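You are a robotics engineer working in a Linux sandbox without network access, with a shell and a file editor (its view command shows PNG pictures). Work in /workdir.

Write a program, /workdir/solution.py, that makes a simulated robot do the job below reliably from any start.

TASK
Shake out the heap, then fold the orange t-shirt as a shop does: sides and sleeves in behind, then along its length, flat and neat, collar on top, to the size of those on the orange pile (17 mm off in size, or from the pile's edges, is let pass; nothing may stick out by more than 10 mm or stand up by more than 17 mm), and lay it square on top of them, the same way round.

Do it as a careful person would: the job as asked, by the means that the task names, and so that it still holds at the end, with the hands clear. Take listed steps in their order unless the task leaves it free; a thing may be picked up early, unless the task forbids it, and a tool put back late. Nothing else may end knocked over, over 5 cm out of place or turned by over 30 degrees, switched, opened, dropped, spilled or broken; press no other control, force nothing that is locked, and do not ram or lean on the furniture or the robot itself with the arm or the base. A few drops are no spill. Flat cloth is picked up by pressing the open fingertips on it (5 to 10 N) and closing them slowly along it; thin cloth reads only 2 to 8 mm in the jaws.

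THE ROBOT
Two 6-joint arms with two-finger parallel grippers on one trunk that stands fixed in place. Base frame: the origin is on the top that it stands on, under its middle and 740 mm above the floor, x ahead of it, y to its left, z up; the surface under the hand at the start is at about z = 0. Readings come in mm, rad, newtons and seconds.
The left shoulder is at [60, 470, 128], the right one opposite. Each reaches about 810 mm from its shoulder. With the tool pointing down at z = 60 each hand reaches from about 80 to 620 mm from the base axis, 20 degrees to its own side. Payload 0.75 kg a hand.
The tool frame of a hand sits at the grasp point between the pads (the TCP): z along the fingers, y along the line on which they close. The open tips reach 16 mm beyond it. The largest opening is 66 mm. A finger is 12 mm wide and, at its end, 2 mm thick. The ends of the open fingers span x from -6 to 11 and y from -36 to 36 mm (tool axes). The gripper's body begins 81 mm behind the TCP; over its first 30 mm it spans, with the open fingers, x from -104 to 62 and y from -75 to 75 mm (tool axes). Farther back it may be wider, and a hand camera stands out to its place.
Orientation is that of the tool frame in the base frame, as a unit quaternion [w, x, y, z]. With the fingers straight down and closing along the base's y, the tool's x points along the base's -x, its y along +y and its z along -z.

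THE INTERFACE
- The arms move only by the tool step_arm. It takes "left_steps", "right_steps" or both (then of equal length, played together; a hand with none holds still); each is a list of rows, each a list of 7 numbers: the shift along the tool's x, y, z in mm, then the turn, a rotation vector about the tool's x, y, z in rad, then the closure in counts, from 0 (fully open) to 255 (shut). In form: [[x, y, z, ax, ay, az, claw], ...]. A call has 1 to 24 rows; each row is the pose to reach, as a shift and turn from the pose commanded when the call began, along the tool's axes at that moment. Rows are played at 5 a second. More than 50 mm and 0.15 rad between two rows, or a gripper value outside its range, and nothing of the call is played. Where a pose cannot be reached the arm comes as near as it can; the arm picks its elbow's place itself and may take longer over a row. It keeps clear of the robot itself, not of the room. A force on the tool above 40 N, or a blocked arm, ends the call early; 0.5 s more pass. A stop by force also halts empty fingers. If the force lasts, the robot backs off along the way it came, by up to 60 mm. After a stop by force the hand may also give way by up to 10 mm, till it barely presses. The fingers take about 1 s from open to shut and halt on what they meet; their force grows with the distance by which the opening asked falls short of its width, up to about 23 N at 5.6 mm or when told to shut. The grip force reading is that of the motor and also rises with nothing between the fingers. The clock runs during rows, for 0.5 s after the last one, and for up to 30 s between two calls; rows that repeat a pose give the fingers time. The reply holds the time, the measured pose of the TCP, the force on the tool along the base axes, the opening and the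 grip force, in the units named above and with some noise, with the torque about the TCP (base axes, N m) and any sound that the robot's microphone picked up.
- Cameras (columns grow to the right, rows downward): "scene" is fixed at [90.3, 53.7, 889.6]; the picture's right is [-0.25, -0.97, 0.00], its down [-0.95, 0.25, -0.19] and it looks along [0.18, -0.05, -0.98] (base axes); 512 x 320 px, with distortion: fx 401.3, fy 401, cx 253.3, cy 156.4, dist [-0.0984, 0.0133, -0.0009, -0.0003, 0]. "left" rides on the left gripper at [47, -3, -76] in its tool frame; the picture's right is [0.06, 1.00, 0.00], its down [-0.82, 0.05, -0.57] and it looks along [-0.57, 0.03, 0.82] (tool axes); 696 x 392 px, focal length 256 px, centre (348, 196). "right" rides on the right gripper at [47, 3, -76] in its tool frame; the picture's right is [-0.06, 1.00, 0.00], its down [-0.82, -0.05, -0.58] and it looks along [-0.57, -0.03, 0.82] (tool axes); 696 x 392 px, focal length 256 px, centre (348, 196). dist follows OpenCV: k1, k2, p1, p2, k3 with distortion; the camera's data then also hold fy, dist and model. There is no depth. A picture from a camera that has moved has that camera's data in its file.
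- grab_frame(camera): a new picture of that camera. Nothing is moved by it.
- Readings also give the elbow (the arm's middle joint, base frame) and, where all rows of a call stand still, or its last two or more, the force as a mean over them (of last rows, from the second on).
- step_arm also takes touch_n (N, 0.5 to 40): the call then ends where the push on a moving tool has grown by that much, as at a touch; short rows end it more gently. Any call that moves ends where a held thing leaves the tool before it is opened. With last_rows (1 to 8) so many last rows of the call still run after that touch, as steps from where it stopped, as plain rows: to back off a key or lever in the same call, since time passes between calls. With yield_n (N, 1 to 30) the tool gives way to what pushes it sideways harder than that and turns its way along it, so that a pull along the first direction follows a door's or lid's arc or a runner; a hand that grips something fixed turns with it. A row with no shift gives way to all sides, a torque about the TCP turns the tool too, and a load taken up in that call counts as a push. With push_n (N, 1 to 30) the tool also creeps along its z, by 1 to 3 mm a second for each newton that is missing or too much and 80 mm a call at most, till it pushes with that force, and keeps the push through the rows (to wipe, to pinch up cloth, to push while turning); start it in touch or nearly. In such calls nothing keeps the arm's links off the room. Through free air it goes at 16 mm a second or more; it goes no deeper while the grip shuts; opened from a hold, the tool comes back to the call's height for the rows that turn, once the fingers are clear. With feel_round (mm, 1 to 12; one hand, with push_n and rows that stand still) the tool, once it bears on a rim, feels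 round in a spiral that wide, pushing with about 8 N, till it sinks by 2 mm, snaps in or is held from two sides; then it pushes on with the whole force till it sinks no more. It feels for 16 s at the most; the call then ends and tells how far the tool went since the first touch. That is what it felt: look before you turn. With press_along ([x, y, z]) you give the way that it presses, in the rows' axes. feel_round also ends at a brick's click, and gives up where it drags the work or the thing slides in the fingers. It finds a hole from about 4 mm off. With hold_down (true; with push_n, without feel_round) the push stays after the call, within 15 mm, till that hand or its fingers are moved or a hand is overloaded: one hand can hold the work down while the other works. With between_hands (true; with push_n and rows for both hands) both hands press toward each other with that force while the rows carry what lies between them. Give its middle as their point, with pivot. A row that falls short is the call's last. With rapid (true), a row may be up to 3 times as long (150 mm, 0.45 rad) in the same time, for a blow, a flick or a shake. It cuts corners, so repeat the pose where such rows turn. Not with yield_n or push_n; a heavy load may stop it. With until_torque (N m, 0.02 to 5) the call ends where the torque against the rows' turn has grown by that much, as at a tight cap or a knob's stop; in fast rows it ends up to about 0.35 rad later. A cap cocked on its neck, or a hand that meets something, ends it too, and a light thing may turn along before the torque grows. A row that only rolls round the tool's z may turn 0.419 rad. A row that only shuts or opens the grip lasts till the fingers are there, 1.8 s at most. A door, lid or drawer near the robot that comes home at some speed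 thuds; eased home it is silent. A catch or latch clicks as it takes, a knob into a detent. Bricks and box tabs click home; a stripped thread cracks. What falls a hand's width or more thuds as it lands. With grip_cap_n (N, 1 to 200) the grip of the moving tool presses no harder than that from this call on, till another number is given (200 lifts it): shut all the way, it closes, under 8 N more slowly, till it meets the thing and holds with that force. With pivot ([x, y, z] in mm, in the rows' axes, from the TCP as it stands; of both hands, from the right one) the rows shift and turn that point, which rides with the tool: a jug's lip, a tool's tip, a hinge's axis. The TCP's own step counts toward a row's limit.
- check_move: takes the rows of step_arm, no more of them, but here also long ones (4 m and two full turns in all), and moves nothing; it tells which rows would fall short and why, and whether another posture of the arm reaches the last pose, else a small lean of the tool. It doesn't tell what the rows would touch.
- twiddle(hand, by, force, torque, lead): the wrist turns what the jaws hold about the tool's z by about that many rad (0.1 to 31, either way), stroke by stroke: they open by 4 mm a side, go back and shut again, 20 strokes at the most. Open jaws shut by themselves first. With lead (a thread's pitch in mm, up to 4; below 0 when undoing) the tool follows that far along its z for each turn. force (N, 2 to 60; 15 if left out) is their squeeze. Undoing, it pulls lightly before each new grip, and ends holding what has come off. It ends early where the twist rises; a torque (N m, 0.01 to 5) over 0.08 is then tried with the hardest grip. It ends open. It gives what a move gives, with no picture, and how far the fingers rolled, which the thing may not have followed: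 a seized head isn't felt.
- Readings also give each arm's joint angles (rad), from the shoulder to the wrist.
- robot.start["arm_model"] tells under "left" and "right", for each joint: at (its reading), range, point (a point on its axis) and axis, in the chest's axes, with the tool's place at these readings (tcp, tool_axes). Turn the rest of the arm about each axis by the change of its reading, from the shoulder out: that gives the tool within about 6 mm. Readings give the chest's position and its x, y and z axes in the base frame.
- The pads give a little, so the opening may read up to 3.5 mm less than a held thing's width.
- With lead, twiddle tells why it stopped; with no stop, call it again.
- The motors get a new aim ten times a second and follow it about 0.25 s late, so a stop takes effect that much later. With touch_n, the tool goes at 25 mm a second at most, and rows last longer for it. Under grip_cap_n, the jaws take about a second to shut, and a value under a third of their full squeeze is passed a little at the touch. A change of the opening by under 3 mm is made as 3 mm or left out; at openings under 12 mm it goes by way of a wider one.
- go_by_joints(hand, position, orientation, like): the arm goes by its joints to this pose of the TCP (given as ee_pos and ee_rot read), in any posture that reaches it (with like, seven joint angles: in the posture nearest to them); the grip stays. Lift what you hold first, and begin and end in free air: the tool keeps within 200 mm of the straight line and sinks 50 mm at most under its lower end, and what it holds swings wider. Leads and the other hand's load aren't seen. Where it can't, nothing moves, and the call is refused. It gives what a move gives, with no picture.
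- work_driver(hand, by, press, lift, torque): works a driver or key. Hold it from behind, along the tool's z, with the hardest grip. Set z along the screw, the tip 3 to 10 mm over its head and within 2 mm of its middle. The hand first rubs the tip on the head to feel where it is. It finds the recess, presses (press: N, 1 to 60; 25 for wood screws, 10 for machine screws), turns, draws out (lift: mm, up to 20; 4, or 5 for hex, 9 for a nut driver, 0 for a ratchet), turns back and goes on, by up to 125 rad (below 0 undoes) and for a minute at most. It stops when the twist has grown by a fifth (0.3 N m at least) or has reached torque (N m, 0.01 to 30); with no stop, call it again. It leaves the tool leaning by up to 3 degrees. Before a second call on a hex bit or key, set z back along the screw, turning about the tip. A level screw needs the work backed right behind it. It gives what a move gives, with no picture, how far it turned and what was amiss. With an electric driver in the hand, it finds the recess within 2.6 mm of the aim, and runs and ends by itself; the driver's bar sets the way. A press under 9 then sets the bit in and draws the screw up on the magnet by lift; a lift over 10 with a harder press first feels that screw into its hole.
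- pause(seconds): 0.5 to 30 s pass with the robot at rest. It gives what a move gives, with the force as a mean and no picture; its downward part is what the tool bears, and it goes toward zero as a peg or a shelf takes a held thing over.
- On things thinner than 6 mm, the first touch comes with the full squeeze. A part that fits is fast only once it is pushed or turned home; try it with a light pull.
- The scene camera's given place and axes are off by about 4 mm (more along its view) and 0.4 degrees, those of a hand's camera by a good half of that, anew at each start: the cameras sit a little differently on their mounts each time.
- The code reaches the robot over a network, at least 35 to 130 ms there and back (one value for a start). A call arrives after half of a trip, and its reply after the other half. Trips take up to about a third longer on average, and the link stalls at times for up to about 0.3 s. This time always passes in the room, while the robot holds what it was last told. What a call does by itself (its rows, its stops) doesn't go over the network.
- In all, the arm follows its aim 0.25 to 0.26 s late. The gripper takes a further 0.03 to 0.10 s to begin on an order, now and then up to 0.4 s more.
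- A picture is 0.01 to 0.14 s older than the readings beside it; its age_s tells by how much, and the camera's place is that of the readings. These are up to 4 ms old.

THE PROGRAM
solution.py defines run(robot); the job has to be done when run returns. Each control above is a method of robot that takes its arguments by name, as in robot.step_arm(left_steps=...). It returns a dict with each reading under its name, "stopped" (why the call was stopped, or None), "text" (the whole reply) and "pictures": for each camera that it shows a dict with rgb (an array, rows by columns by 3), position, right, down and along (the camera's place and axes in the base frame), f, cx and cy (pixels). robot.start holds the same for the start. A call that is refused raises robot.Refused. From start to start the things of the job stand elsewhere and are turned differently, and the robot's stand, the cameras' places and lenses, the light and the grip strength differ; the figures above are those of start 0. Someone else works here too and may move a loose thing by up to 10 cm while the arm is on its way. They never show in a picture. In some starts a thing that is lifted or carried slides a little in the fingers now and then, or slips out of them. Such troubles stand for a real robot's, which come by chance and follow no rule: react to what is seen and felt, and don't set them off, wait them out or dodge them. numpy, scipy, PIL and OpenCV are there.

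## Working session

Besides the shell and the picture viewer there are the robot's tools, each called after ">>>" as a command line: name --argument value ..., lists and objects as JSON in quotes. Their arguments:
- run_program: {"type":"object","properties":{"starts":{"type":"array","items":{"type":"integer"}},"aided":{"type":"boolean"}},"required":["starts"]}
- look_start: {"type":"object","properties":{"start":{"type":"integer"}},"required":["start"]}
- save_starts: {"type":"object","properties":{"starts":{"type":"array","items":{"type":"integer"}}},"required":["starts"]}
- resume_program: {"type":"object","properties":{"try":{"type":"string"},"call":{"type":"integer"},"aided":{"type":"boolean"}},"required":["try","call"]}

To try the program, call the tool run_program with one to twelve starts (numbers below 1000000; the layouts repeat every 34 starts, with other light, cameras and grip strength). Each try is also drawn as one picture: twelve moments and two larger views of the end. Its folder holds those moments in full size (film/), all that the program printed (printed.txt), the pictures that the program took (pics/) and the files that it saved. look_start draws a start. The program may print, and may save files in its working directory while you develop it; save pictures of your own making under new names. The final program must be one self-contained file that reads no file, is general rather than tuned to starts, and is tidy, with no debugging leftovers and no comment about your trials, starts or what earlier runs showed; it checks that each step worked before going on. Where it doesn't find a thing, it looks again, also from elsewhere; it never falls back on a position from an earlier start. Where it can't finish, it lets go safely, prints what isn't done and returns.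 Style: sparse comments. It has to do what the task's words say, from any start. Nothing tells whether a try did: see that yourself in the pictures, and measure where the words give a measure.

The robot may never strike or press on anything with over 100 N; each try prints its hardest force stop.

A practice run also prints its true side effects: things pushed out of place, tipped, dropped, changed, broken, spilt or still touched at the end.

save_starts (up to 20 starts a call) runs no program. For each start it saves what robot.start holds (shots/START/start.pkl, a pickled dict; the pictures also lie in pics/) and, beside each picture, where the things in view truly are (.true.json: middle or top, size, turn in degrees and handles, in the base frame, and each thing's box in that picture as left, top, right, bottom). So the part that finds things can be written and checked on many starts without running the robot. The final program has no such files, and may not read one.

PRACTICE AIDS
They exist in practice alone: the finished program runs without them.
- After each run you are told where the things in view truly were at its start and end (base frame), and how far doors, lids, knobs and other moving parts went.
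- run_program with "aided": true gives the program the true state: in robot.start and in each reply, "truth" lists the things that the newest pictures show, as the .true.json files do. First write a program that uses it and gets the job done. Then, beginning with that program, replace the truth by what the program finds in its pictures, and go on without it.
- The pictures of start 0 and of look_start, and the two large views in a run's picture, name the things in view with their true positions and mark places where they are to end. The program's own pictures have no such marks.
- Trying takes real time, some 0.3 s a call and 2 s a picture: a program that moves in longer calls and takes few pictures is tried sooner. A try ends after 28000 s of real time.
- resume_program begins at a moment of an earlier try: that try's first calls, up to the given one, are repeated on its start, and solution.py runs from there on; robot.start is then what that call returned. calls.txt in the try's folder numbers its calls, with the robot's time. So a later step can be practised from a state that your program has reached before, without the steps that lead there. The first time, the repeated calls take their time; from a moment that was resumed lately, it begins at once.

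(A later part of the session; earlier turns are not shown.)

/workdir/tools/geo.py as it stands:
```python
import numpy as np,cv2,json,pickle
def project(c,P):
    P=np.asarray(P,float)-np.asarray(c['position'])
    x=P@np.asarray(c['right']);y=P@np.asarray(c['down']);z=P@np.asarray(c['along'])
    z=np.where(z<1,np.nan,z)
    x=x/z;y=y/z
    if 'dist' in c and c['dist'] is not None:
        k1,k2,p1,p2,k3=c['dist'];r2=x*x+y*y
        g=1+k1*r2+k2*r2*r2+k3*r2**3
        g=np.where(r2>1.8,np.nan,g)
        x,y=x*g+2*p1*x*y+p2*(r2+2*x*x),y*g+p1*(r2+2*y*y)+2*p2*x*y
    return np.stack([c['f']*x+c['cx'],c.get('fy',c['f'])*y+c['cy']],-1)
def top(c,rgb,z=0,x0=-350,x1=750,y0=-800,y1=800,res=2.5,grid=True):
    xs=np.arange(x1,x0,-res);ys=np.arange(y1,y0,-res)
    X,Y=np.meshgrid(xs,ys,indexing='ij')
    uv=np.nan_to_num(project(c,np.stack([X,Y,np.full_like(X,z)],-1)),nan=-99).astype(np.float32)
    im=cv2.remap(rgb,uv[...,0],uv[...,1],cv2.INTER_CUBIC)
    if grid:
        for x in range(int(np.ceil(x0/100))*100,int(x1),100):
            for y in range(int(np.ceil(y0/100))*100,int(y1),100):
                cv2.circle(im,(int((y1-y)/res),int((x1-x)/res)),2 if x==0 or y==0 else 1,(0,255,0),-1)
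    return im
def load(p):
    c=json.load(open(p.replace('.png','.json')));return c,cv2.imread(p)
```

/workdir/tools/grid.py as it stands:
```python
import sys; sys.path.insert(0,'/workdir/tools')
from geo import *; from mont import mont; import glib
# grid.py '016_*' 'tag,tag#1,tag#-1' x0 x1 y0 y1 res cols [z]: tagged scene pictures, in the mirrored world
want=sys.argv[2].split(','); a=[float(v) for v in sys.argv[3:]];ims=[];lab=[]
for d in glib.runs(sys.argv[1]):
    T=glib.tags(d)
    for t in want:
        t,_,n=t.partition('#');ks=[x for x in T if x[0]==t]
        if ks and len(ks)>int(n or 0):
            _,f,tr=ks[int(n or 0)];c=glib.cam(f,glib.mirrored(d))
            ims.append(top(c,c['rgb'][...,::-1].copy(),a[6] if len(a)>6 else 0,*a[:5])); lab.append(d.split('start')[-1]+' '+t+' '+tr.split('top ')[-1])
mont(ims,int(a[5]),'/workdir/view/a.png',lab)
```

>>> run_program --starts '[510,511,514,517]' --aided true

```text
start 510: the program ran to its end; ended at 374 s after 182 calls; force stops 0; side effects: none; picture: runs/027_start510/film.png
truly, at the start (base frame, mm): orange t-shirt middle [296.0, 54.0, 32.0], its own corners (two of the hem, then the upper outer ends) [[225.0, 17.0, 1.0], [288.0, 54.0, 1.0], [382.0, -17.0, 1.0], [214.0, 101.0, 1.0]], the middle of its top edge [382.0, 68.0, 5.0], 21% lying open; folded orange t-shirt middle [99.0, -257.0, 39.0], turned -95.0 degrees; folded orange t-shirt middle [109.0, -259.0, 18.0], turned -98.0 degrees; shirt board middle [96.0, -252.0, 4.0], turned -97.0 degrees
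truly, at the end (base frame, mm): orange t-shirt middle [239.0, 90.0, 6.0], its own corners (two of the hem, then the upper outer ends) [[430.0, 227.0, 2.0], [288.0, 318.0, 6.0], [222.0, 3.0, 15.0], [349.0, -72.0, 4.0]], the middle of its top edge [95.0, -46.0, 2.0], 73% lying open; folded orange t-shirt middle [99.0, -257.0, 39.0], turned -95.0 degrees; folded orange t-shirt middle [109.0, -259.0, 18.0], turned -98.0 degrees; shirt board middle [96.0, -252.0, 4.0], turned -97.0 degrees
Trouble: experiment.
Not done: the shirt does not lie neatly folded on the pile.

start 511: the program ran to its end; ended at 373 s after 185 calls; force stops 0; side effects: none; picture: runs/027_start511/film.png
truly, at the start (base frame, mm): orange t-shirt middle [114.0, 34.0, 32.0], its own corners (two of the hem, then the upper outer ends) [[191.0, 16.0, 1.0], [119.0, 29.0, 1.0], [94.0, 143.0, 1.0], [145.0, -56.0, 1.0]], the middle of its top edge [39.0, 80.0, 5.0], 21% lying open; folded orange t-shirt middle [345.0, 298.0, 39.0], turned 71.0 degrees; folded orange t-shirt middle [335.0, 295.0, 18.0], turned 69.0 degrees; shirt board middle [346.0, 292.0, 4.0], turned 70.0 degrees
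truly, at the end (base frame, mm): orange t-shirt middle [191.0, -92.0, 4.0], its own corners (two of the hem, then the upper outer ends) [[330.0, -308.0, 2.0], [137.0, -326.0, 16.0], [218.0, 25.0, 11.0], [392.0, 41.0, 8.0]], the middle of its top edge [138.0, 100.0, 2.0], 76% lying open; folded orange t-shirt middle [345.0, 298.0, 39.0], turned 71.0 degrees; folded orange t-shirt middle [335.0, 295.0, 18.0], turned 69.0 degrees; shirt board middle [346.0, 292.0, 4.0], turned 70.0 degrees
Trouble: experiment.
Not done: the shirt does not lie neatly folded on the pile.

start 514: the program ran to its end; ended at 372 s after 181 calls; force stops 0; side effects: none; picture: runs/027_start514/film.png
truly, at the start (base frame, mm): orange t-shirt middle [225.0, 64.0, 32.0], its own corners (two of the hem, then the upper outer ends) [[149.0, 87.0, 1.0], [220.0, 70.0, 1.0], [237.0, -47.0, 1.0], [200.0, 155.0, 1.0]], the middle of its top edge [296.0, 13.0, 5.0], 21% lying open; folded orange t-shirt middle [-7.0, -217.0, 39.0], turned -73.0 degrees; folded orange t-shirt middle [2.0, -206.0, 18.0], turned -75.0 degrees; shirt board middle [-11.0, -213.0, 4.0], turned -74.0 degrees
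truly, at the end (base frame, mm): orange t-shirt middle [187.0, 98.0, 5.0], its own corners (two of the hem, then the upper outer ends) [[328.0, 304.0, 2.0], [132.0, 339.0, 7.0], [211.0, -1.0, 11.0], [359.0, -31.0, 4.0]], the middle of its top edge [110.0, -90.0, 14.0], 75% lying open
Trouble: experiment.
Not done: the shirt does not lie neatly folded on the pile.

start 517: the program ran to its end; ended at 369 s after 189 calls; force stops 1, the hardest at 48 N; side effects: none; picture: runs/027_start517/film.png
truly, at the start (base frame, mm): orange t-shirt middle [65.0, -168.0, 32.0], its own corners (two of the hem, then the upper outer ends) [[143.0, -151.0, 1.0], [72.0, -170.0, 1.0], [0.0, -77.0, 1.0], [131.0, -235.0, 1.0]], the middle of its top edge [-22.0, -158.0, 5.0], 21% lying open; folded orange t-shirt middle [315.0, 154.0, 39.0], turned 83.0 degrees; folded orange t-shirt middle [305.0, 157.0, 18.0], turned 81.0 degrees; shirt board middle [317.0, 149.0, 4.0], turned 82.0 degrees
truly, at the end (base frame, mm): orange t-shirt middle [239.0, -197.0, 8.0], its own corners (two of the hem, then the upper outer ends) [[383.0, -374.0, 2.0], [248.0, -439.0, 2.0], [236.0, -102.0, 32.0], [265.0, -104.0, 1.0]], the middle of its top edge [165.0, -10.0, 3.0], 62% lying open; folded orange t-shirt middle [315.0, 154.0, 39.0], turned 83.0 degrees; folded orange t-shirt middle [305.0, 157.0, 18.0], turned 81.0 degrees
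Trouble: experiment.
Not done: the shirt does not lie neatly folded on the pile.
```

```bash
cd /workdir; python3 tools/grid.py '027_*' 'dropped,lay#0,flat#0,flat#1,flat#2' -20 620 -500 260 1.8 5; for d in runs/027_*; do echo $d; grep -h "^hem\|LAY\|^line\|apart\|^fit\|neckline\|GRIP\|stopped" $d/log.txt | cut -c1-130; done
```

```text
runs/027_start510
VAR {'width': 56, 'inset': 17, 'open': 28, 'free': 36, 'cuff': 10, 'sleeve': (26, 12), 'roll': 26, 'arc': 1.5, 'high': 130, 'climb
GRIP left op 4.1 in 19 side -3
GRIP right op 3.6 in 20 side 2
hem [[241.0, -6.0], [307.0, -258.0]] 260
GRIP left op 2.2 in 13 side -2
GRIP right op 2.2 in 15 side 1
fit 0.87 [ 259. -358.] -0.09
neckline 0.0476
line [[1.0, 90.0], [410.0, 90.0], [431.0, 54.0]] length 410
GRIP right op 4.6 in 17 side -1
GRIP left op 3.4 in 20 side -2
LAY B far 225 extra 90 [222, 223, 220, 281, 299, 228] fit 0.91
LAY A far 225 extra 0 [216, 222, 220, 293, 308, 223] fit 0.9
LAY C far 225 extra 90 [221, 223, 220, 282, 301, 229] fit 0.9
LAY D far 225 extra 90 [222, 225, 225, 289, 308, 230] fit 0.9
LAY E far 285 extra 90 [214, 225, 228, 286, 302, 244] fit 0.8
LAY F far 185 extra 90 [210, 215, 212, 300, 284, 199] fit 0.94
LAY G far 225 extra 90 [227, 231, 231, 288, 306, 245] fit 0.88
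LAY H far 225 extra 90 [226, 227, 229, 288, 304, 244] fit 0.88
LAY I far 225 extra 90 [215, 223, 225, 282, 297, 251] fit 0.84
LAY J far 225 extra 90 [228, 233, 235, 302, 320, 230] fit 0.84
LAY K far 225 extra 90 [216, 215, 208, 243, 258, 215] fit 0.85
LAY L far 225 extra 90 [223, 227, 227, 278, 292, 252] fit 0.85
LAY M far 225 extra 90 [225, 229, 234, 290, 306, 251] fit 0.84
LAY F far 185 extra 90 [216, 215, 217, 302, 303, 210] fit 0.93
apart 389
fit 0.94 [ 303. -343.] 0.42
neckline 0.0
line [[-2.0, 96.0], [414.0, 83.0], [435.0, 46.0]] length 416
GRIP right op 4.1 in 17 side 0
GRIP left op 4.1 in 15 side -10
LAY B far 225 extra 90 [238, 232, 213, 259, 273, 224] fit 0.9
LAY A far 225 extra 0 [235, 227, 213, 262, 281, 213] fit 0.85
LAY C far 225 extra 90 [238, 231, 215, 256, 270, 222] fit 0.87
LAY D far 225 extra 90 [238, 230, 219, 250, 262, 218] fit 0.86
LAY E far 285 extra 90 [242, 234, 224, 250, 261, 236] fit 0.88
LAY F far 185 extra 90 [235, 222, 201, 252, 241, 172] fit 0.7
LAY G far 225 extra 90 [242, 240, 224, 256, 267, 240] fit 0.82
LAY H far 225 extra 90 [245, 238, 217, 263, 276, 239] fit 0.81
LAY I far 225 extra 90 [244, 239, 221, 255, 266, 244] fit 0.85
LAY J far 225 extra 90 [250, 242, 221, 273, 287, 211] fit 0.83
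LAY K far 225 extra 90 [251, 245, 217, 219, 232, 169] fit 0.65
LAY L far 225 extra 90 [255, 246, 222, 256, 269, 222] fit 0.79
LAY M far 225 extra 90 [250, 245, 220, 256, 267, 234] fit 0.78
LAY B far 225 extra 90 [255, 248, 225, 266, 279, 240] fit 0.75
    ! stopped in row 2 (right hand): the arm was blocked (hand on the robot's body); the commanded pose is now the measured one
apart 398
fit 0.82 [ 346. -307.] 0.68
neckline 0.0254
runs/027_start511
VAR {'width': 56, 'inset': 17, 'open': 28, 'free': 36, 'cuff': 10, 'sleeve': (26, 12), 'roll': 26, 'arc': 1.5, 'high': 130, 'climb
GRIP left op 3.0 in 18 side 1
GRIP right op 3.3 in 18 side 2
hem [[287.0, 13.0], [372.0, -237.0]] 265
GRIP left op 2.6 in 14 side -1
GRIP right op 4.1 in 15 side 2
fit 0.81 [ 242. -350.] -0.19
neckline 0.0002
line [[0.0, 92.0], [405.0, 70.0], [422.0, 31.0]] length 406
GRIP right op 5.2 in 16 side -2
GRIP left op 4.4 in 18 side -1
LAY B far 320 extra 80 [257, 258, 257, 316, 328, 292] fit 0.86
LAY A far 320 extra 0 [258, 260, 260, 322, 336, 292] fit 0.86
LAY C far 320 extra 80 [258, 260, 260, 318, 332, 293] fit 0.85
LAY D far 320 extra 80 [260, 260, 260, 319, 332, 294] fit 0.87
LAY E far 320 extra 80 [242, 255, 260, 318, 332, 297] fit 0.77
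LAY F far 310 extra 80 [258, 261, 260, 320, 332, 296] fit 0.85
LAY G far 320 extra 80 [263, 264, 264, 318, 332, 300] fit 0.86
LAY H far 320 extra 80 [260, 262, 262, 316, 328, 301] fit 0.85
LAY I far 320 extra 80 [258, 261, 262, 318, 330, 305] fit 0.85
LAY J far 320 extra 80 [263, 266, 268, 323, 334, 294] fit 0.82
LAY K far 320 extra 80 [262, 264, 266, 320, 332, 303] fit 0.85
LAY L far 320 extra 80 [262, 264, 264, 316, 328, 306] fit 0.85
LAY M far 320 extra 80 [261, 262, 262, 310, 322, 310] fit 0.84
LAY G far 320 extra 80 [263, 265, 268, 320, 332, 306] fit 0.84
    ! stopped in row 5 (right hand): the arm was blocked (arm near the robot's body); the commanded pose is now the measured one
apart 375
fit 0.84 [ 211. -318.] 0.09
neckline 0.0073
line [[0.0, 93.0], [414.0, 62.0], [427.0, 22.0]] length 415
GRIP right op 3.3 in 17 side 0
GRIP left op 3.3 in 17 side -3
LAY B far 320 extra 80 [246, 244, 242, 300, 314, 272] fit 0.91
LAY A far 320 extra 0 [247, 248, 247, 308, 321, 275] fit 0.89
LAY C far 320 extra 80 [248, 248, 247, 304, 316, 280] fit 0.9
LAY D far 320 extra 80 [249, 249, 248, 303, 316, 284] fit 0.89
LAY E far 320 extra 80 [251, 250, 250, 306, 318, 287] fit 0.88
LAY F far 310 extra 80 [250, 249, 250, 306, 318, 288] fit 0.89
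LAY G far 320 extra 80 [252, 251, 250, 306, 316, 290] fit 0.89
LAY H far 320 extra 80 [252, 251, 251, 305, 315, 294] fit 0.88
LAY I far 320 extra 80 [250, 250, 251, 306, 317, 296] fit 0.89
LAY J far 320 extra 80 [256, 259, 260, 319, 332, 274] fit 0.85
LAY K far 320 extra 80 [254, 254, 254, 309, 321, 289] fit 0.88
LAY L far 320 extra 80 [254, 256, 257, 316, 328, 291] fit 0.88
LAY M far 320 extra 80 [254, 252, 249, 296, 308, 294] fit 0.89
LAY L far 320 extra 80 [254, 256, 258, 320, 332, 290] fit 0.88
    ! stopped in row 5 (right hand): the arm was blocked (arm near the robot's body); the commanded pose is now the measured one
apart 398
fit 0.88 [ 200. -319.] 0.08
neckline 0.0
runs/027_start514
VAR {'width': 56, 'inset': 17, 'open': 28, 'free': 36, 'cuff': 10, 'sleeve': (26, 12), 'roll': 26, 'arc': 1.5, 'high': 130, 'climb
GRIP left op 4.2 in 21 side -3
GRIP right op 3.4 in 18 side -2
hem [[175.0, 33.0], [211.0, -225.0]] 261
GRIP left op 2.3 in 15 side -3
GRIP right op 2.3 in 13 side 0
fit 0.85 [ 280. -360.] -0.1
neckline 0.0643
line [[-0.0, 94.0], [413.0, 76.0], [432.0, 38.0]] length 414
GRIP right op 3.0 in 16 side -1
GRIP left op 3.4 in 20 side -1
LAY B far 240 extra 80 [239, 242, 236, 282, 298, 274] fit 0.91
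LAY A far 240 extra 0 [228, 236, 237, 290, 308, 271] fit 0.88
LAY C far 240 extra 80 [233, 236, 237, 286, 304, 275] fit 0.91
LAY D far 240 extra 80 [246, 245, 242, 289, 304, 288] fit 0.91
LAY E far 255 extra 80 [216, 235, 241, 282, 296, 292] fit 0.74
LAY F far 235 extra 80 [231, 235, 234, 294, 312, 265] fit 0.92
LAY G far 240 extra 80 [247, 247, 244, 290, 306, 290] fit 0.91
LAY H far 240 extra 80 [243, 246, 244, 290, 304, 293] fit 0.9
LAY I far 240 extra 80 [244, 247, 243, 284, 296, 300] fit 0.91
LAY J far 240 extra 80 [246, 253, 251, 300, 314, 282] fit 0.83
LAY K far 240 extra 80 [231, 232, 226, 277, 293, 262] fit 0.91
LAY L far 240 extra 80 [245, 248, 244, 284, 296, 296] fit 0.88
LAY M far 240 extra 80 [242, 245, 240, 277, 289, 298] fit 0.89
LAY G far 240 extra 80 [249, 250, 247, 289, 302, 299] fit 0.9
    ! stopped in row 3 (left hand): the arm was blocked (arm near the robot's body); the commanded pose is now the measured one
apart 398
fit 0.89 [ 195. -319.] 0.11
neckline 0.0031
line [[-1.0, 95.0], [414.0, 69.0], [429.0, 30.0]] length 416
GRIP right op 4.9 in 18 side -1
GRIP left op 3.0 in 18 side -4
LAY B far 240 extra 80 [244, 242, 238, 275, 290, 264] fit 0.93
LAY A far 240 extra 0 [246, 245, 243, 278, 286, 274] fit 0.91
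LAY C far 240 extra 80 [245, 244, 240, 278, 293, 270] fit 0.91
LAY D far 240 extra 80 [248, 247, 244, 278, 292, 285] fit 0.91
LAY E far 255 extra 80 [246, 245, 241, 270, 283, 288] fit 0.89
LAY F far 235 extra 80 [245, 245, 242, 278, 292, 265] fit 0.89
LAY G far 240 extra 80 [248, 248, 246, 280, 294, 289] fit 0.89
LAY H far 240 extra 80 [246, 246, 244, 280, 296, 280] fit 0.9
LAY I far 240 extra 80 [246, 245, 243, 272, 286, 288] fit 0.89
LAY J far 240 extra 80 [251, 252, 251, 290, 303, 272] fit 0.83
LAY K far 240 extra 80 [249, 245, 239, 228, 267, 286] fit 0.89
LAY L far 240 extra 80 [254, 253, 251, 280, 294, 300] fit 0.9
LAY M far 240 extra 80 [256, 254, 250, 272, 286, 295] fit 0.87
LAY B far 240 extra 80 [257, 256, 251, 276, 290, 294] fit 0.87
    ! stopped in row 4 (left hand): the arm was blocked (arm near the robot's body); the commanded pose is now the measured one
apart 408
fit 0.87 [ 205. -322.] 0.16
neckline 0.0
runs/027_start517
VAR {'width': 56, 'inset': 17, 'open': 28, 'free': 36, 'cuff': 10, 'sleeve': (26, 12), 'roll': 26, 'arc': 1.5, 'high': 130, 'climb
GRIP left op 3.5 in 19 side -3
GRIP right op 3.8 in 16 side -1
hem [[270.0, -23.0], [297.0, -282.0]] 261
GRIP left op 2.8 in 14 side -1
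GRIP right op 2.4 in 13 side -1
fit 0.78 [ 149. -386.] -0.3
neckline 0.0039
line [[2.0, 93.0], [405.0, 85.0], [426.0, 49.0]] length 404
GRIP right op 1.8 in 15 side -2
GRIP left op 3.1 in 15 side 2
LAY B far 195 extra 70 [165, 256, 220, 266, 280, 242] fit 0.59
LAY A far 195 extra 0 [168, 268, 230, 236, 250, 236] fit 0.62
LAY C far 195 extra 70 [165, 258, 220, 213, 231, 210] fit 0.59
LAY D far 195 extra 70 [166, 259, 226, 240, 255, 236] fit 0.61
LAY E far 240 extra 70 [152, 260, 228, 255, 268, 252] fit 0.59
LAY F far 160 extra 70 [194, 244, 211, 254, 238, 185] fit 0.57
LAY G far 195 extra 70 [0, 258, 231, 195, 240, 251] fit 0.62
LAY H far 195 extra 70 [203, 256, 228, 250, 264, 230] fit 0.64
LAY I far 195 extra 70 [172, 258, 231, 238, 251, 244] fit 0.64
LAY J far 195 extra 70 [205, 262, 238, 240, 251, 238] fit 0.68
LAY K far 195 extra 70 [174, 256, 226, 188, 196, 187] fit 0.63
LAY L far 195 extra 70 [170, 260, 228, 220, 234, 246] fit 0.62
LAY M far 195 extra 70 [191, 264, 239, 240, 252, 248] fit 0.69
LAY J far 195 extra 70 [0, 262, 240, 243, 255, 237] fit 0.69
    ! stopped in row 3 (right hand): the force on the tool passed its limit at 48 N (the readings are from after the stop) (hand o
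apart 383
fit 0.75 [ 326. -418.] 0.65
neckline 0.0126
line [[22.0, 95.0], [400.0, 110.0], [429.0, 79.0]] length 379
GRIP right op 3.1 in 15 side 1
GRIP left op 3.8 in 18 side -1
LAY B far 195 extra 70 [190, 186, 177, 176, 178, 155] fit 0.65
LAY A far 195 extra 0 [201, 194, 185, 176, 184, 164] fit 0.71
LAY C far 195 extra 70 [196, 193, 185, 180, 181, 156] fit 0.65
LAY D far 195 extra 70 [196, 190, 179, 174, 183, 150] fit 0.64
LAY E far 240 extra 70 [200, 203, 190, 174, 178, 151] fit 0.59
LAY F far 160 extra 70 [194, 190, 178, 168, 169, 140] fit 0.61
LAY G far 195 extra 70 [202, 200, 190, 180, 182, 158] fit 0.61
LAY H far 195 extra 70 [204, 197, 189, 183, 184, 153] fit 0.64
LAY I far 195 extra 70 [204, 199, 188, 180, 182, 157] fit 0.64
LAY J far 195 extra 70 [206, 203, 195, 186, 187, 141] fit 0.6
LAY K far 195 extra 70 [204, 198, 184, 166, 163, 140] fit 0.63
LAY L far 195 extra 70 [204, 200, 190, 179, 180, 145] fit 0.61
LAY M far 195 extra 70 [209, 204, 194, 185, 187, 150] fit 0.62
LAY A far 195 extra 0 [213, 212, 201, 184, 186, 158] fit 0.66
apart 365
fit 0.69 [ 317. -401.] 0.54
neckline 0.0023
```

View /workdir/view/a.png

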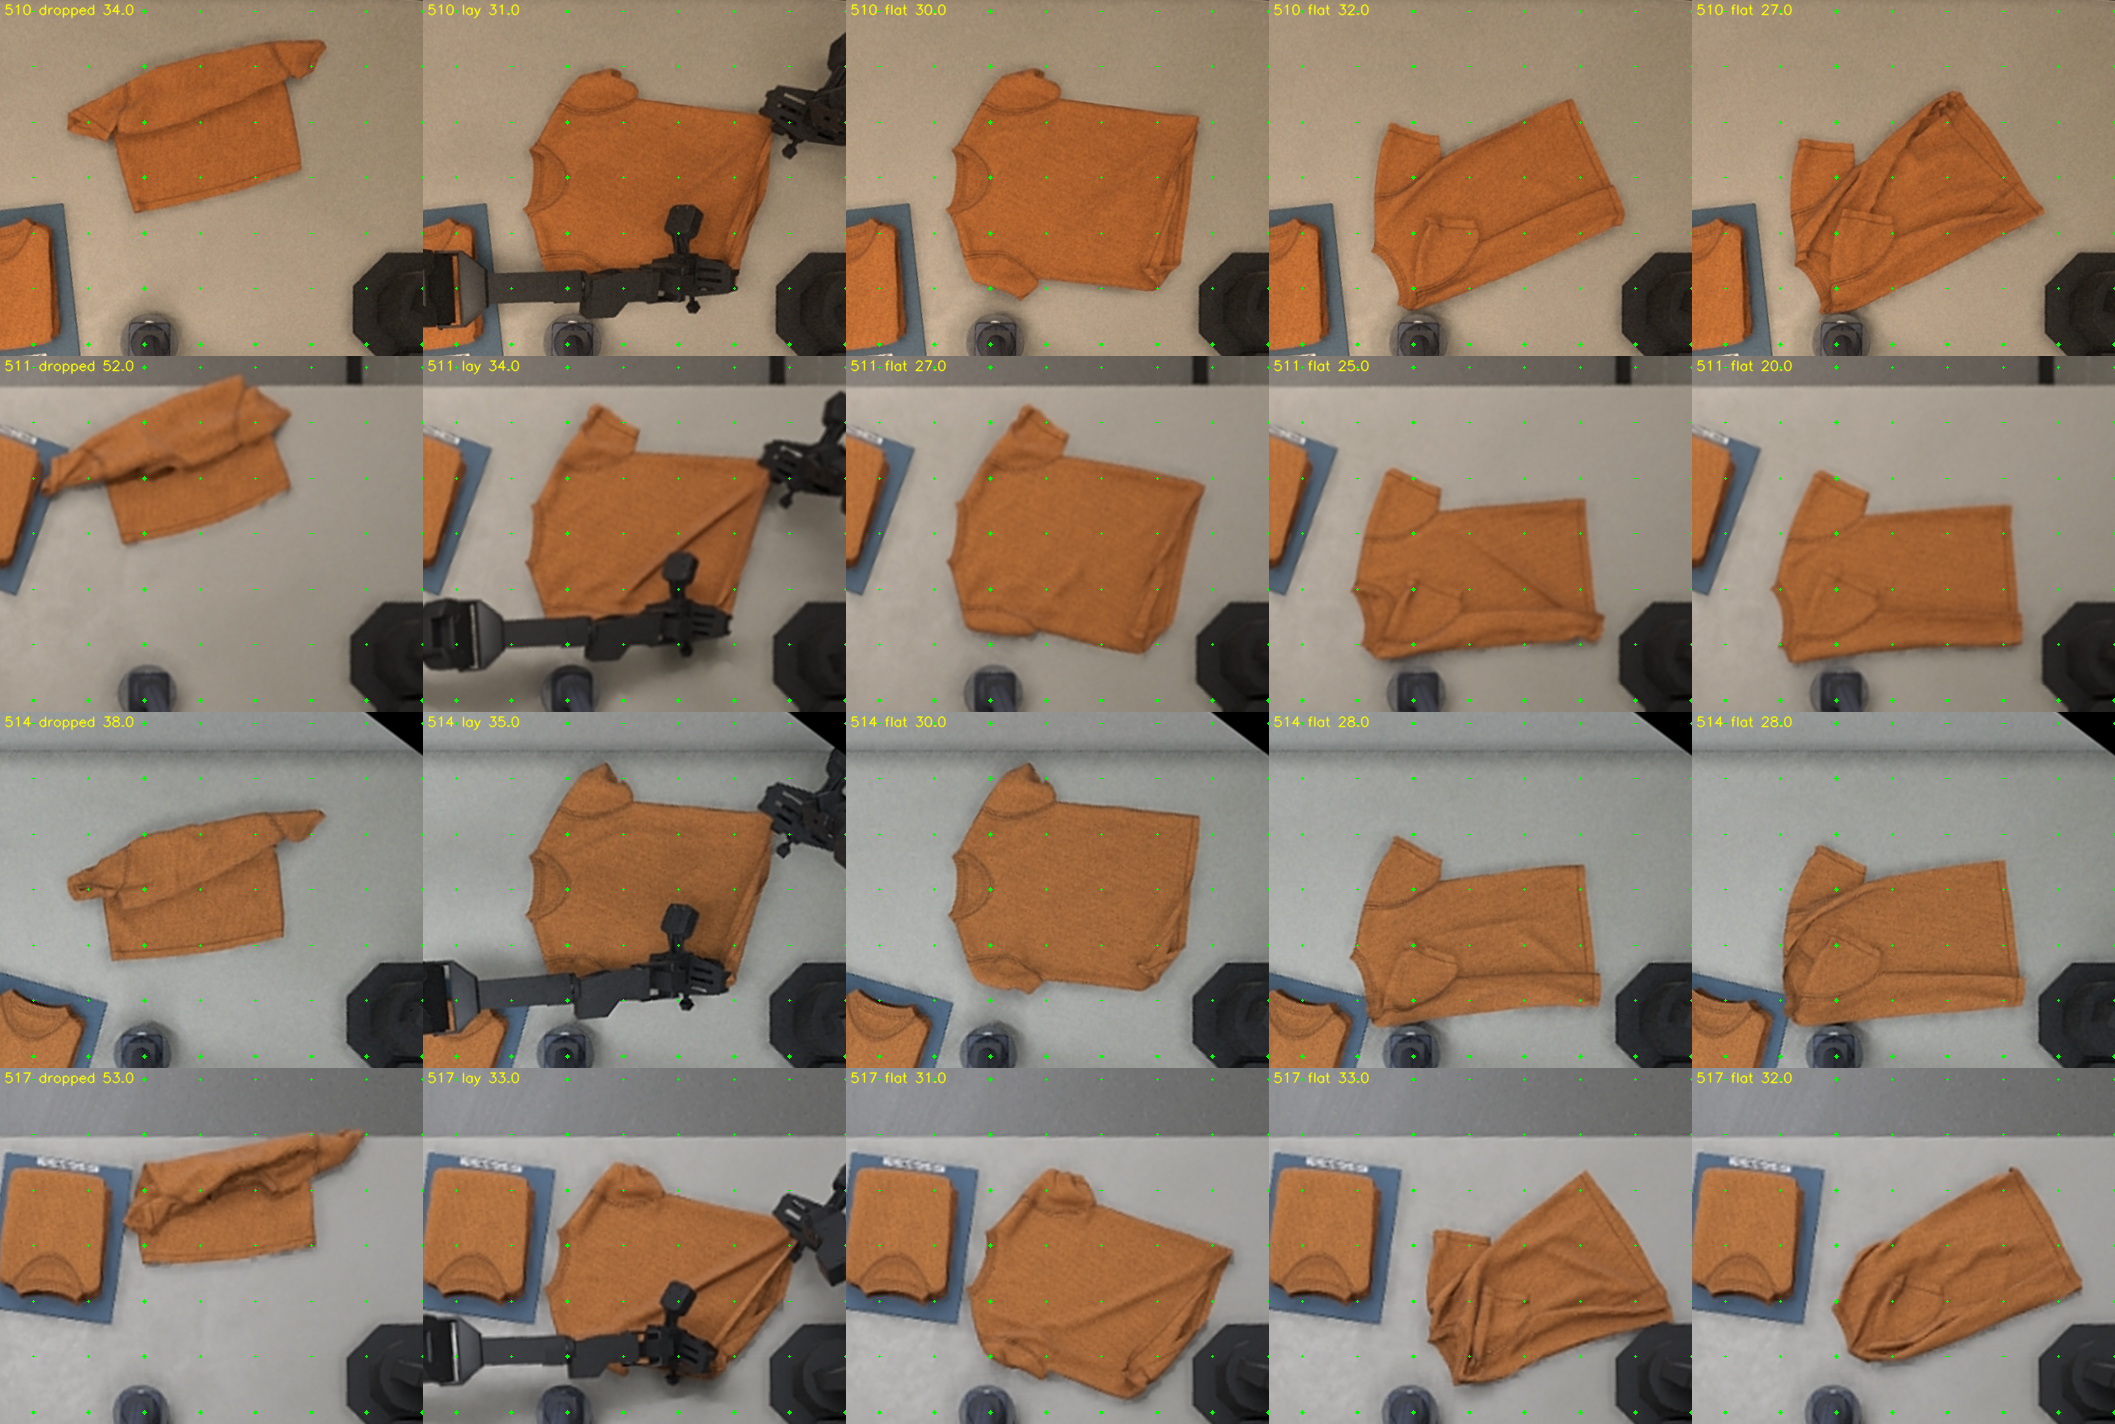

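```bash
cd /workdir && for d in runs/027_*; do echo $d; grep -h "^room\|place\|^pile" $d/log.txt | cut -c1-130; grep -v "truth\|stops so\|hardest" $d/log.txt | grep -B5 -m1 "== layB" | cut -c1-200;  grep -v "truth\|stops so\|hardest" $d/log.txt | grep -B2 -m1 "stopped in" | cut -c1-220; grep -o "^\[t=[0-9.]* r=[0-9]*\]" $d/log.txt | sed -n '$p'; done; python3 tools/grid.py '027_*' 'layB#0,layA#0,layF#0,layB#1,layA#1' 20 600 -500 200 1.8 5
```

```text
runs/027_start510
pile hand [105. 255.] 0.038 scene [102. 248.] 0.094 0.97
room 648.0 True mirrored True
    place [ 215. -150.] 0.3 cost 0
    place [ 252. -340.] -0.1 cost 10
    place [ 406. -282.] 0.44 cost 49
[t=92.2 r=492] 9r  | l [324,126,385] e[4,0,-14] op 3.4 F[0,1,-6] | r [490,-226,385] e[-4,-3,4] op 4.3 F[-10,-2,-9]
[t=94.0 r=505] 5r ['rapid'] | l [324,126,385] e[-2,7,2] op 3.4 F[-5,6,-12] | r [490,-226,385] e[-3,-2,7] op 4.3 F[-11,-3,-12]
[t=96.1 r=522] 7r  | l [437,180,385] e[-5,5,0] op 3.4 F[-8,7,-10] | r [603,-173,385] e[-5,-2,4] op 4.3 F[-8,-1,-4]
[t=99.8 r=548] 15r ['rapid'] | l [83,13,26] e[3,3,-11] op 3.4 F[0,-8,-3] | r [249,-340,26] e[1,2,11] op 4.3 F[0,1,3]
[t=101.0 r=558] 2r  | l [67,3,20] e[2,5,1] op 3.4 F[-1,8,1] | r [234,-348,-2] e[0,2,8] op 4.3 F[0,-1,3]
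== layB 8
LAY B far 225 extra 90 [255, 248, 225, 266, 279, 240] fit 0.75
[t=364.1 r=2578] 5r  | l [51,43,28] e[25,-21,-18] op 32.6 F[6,10,4] | r [247,-378,11] e[-14,30,-3] op 34.3 F[0,0,1]
    ! stopped in row 2 (right hand): the arm was blocked (hand on the robot's body); the commanded pose is now the measured one
[t=374.3 r=2598]
runs/027_start511
pile hand [342. 296.] 2.779 scene [358. 295.] 2.812 1.0
room 564.0 False mirrored False
    place [ 215. -150.] 0.3 cost 0
    place [ 252. -340.] -0.1 cost 11
    place [ 270. -318.] 0.1 cost 51
[t=93.3 r=477] 9r  | l [331,81,385] e[0,-5,-10] op 4.4 F[0,0,-5] | r [368,-293,385] e[-1,-5,4] op 5.2 F[-6,-3,-8]
[t=95.0 r=487] 5r ['rapid'] | l [331,81,385] e[-4,3,6] op 4.4 F[-6,8,-10] | r [368,-293,385] e[-1,-4,3] op 5.2 F[-7,-2,-10]
[t=97.0 r=500] 6r  | l [549,102,385] e[-5,2,6] op 4.4 F[-6,4,-4] | r [587,-271,385] e[-2,-2,5] op 4.8 F[-6,-2,-3]
[t=100.6 r=528] 15r ['rapid'] | l [75,55,26] e[3,1,9] op 4.4 F[-1,-1,2] | r [112,-319,26] e[4,-2,4] op 4.8 F[-1,0,1]
[t=101.6 r=538] 2r  | l [57,52,0] e[4,0,9] op 4.4 F[0,-1,5] | r [93,-318,5] e[7,-7,3] op 5.2 F[2,-4,3]
== layB 8
[t=217.9 r=1495] 5r  | l [58,90,18] e[8,-30,-6] op 33.7 F[1,7,0] | r [100,-352,14] e[2,22,-6] op 34.0 F[1,-3,2]
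    ! right hand out of reach, approached as far as the arm can: row 5 (row 5: the arm would meet the robot's body; short by 7.0 mm and 0.017 rad)
    ! stopped in row 5 (right hand): the arm was blocked (arm near the robot's body); the commanded pose is now the measured one
[t=372.6 r=2554]
runs/027_start514
pile hand [-12. 218.] -0.3 scene [ -2. 217.] -0.289 1.0
room 548.0 True mirrored True
    place [ 115. -150.] 0.3 cost 8
    place [ 270. -358.] -0.1 cost 12
    place [ 270. -332.] 0.1 cost 68
[t=90.6 r=473] 9r  | l [328,89,385] e[2,-1,-17] op 3.4 F[0,-1,-3] | r [368,-307,385] e[0,-6,5] op 3.0 F[-6,-2,-8]
[t=92.3 r=483] 5r ['rapid'] | l [328,89,385] e[-1,4,-4] op 3.4 F[-6,5,-9] | r [368,-307,385] e[0,-7,8] op 3.0 F[-7,1,-9]
[t=94.1 r=497] 6r  | l [468,103,385] e[-5,4,-1] op 3.4 F[-3,2,-3] | r [507,-293,385] e[-5,-3,3] op 3.0 F[-8,0,-6]
[t=97.9 r=525] 15r ['rapid'] | l [73,63,26] e[2,-1,3] op 3.0 F[-1,-1,2] | r [112,-333,26] e[3,-1,4] op 3.0 F[1,-1,0]
[t=98.8 r=535] 2r  | l [56,63,6] e[7,2,3] op 3.0 F[4,9,8] | r [95,-333,5] e[4,0,7] op 3.0 F[1,1,6]
== layB 8
LAY G far 240 extra 80 [249, 250, 247, 289, 302, 299] fit 0.9
[t=214.5 r=1515] 5r  | l [56,102,72] e[-1,-37,-67] op 33.8 F[-1,-2,1] | r [99,-363,15] e[-1,28,-6] op 33.4 F[0,3,1]
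    ! stopped in row 3 (left hand): the arm was blocked (arm near the robot's body); the commanded pose is now the measured one
[t=371.6 r=2743]
runs/027_start517
pile hand [329. 172.] 3.024 scene [312. 158.] 3.02 1.0
room 496.0 False mirrored False
    place [ 183. -232.] 0.3 cost 13
    place [ 188. -408.] -0.16 cost 27
    place [ 338. -414.] 0.37 cost 71
[t=97.7 r=561] 5r ['rapid'] | l [287,-7,385] e[0,-2,7] op 3.1 F[-4,11,-11] | r [426,-364,385] e[-3,-3,10] op 1.8 F[-11,0,-12]
[t=99.6 r=589] 6r  | l [376,28,385] e[-4,-2,7] op 3.1 F[-4,11,-9] | r [514,-330,385] e[-6,-4,4] op 1.8 F[-9,-2,-9]
[t=103.2 r=640] 15r ['rapid'] | l [57,-96,26] e[2,1,9] op 3.1 F[0,12,-1] | r [196,-453,26] e[3,-3,9] op 1.8 F[2,0,3]
[t=104.2 r=649] 2r  | l [41,-103,0] e[2,-1,11] op 3.1 F[0,10,2] | r [179,-456,0] e[15,-1,22] op 1.8 F[6,0,6]
    ! right hand out of reach, approached as far as the arm can: row 2 (row 2: the arm would meet the robot's body; short by 15.0 mm and 0.052 rad)
== layB 8
LAY J far 195 extra 70 [0, 262, 240, 243, 255, 237] fit 0.69
[t=213.7 r=1534] 5r  | l [44,-90,23] e[14,-34,-1] op 33.9 F[0,12,-3] | r [205,-489,32] e[3,34,-11] op 25.9 F[4,1,0]
    ! stopped in row 3 (right hand): the force on the tool passed its limit at 48 N (the readings are from after the stop) (hand on the robot's body); the commanded pose is now the measured one
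[t=368.8 r=2648]
```

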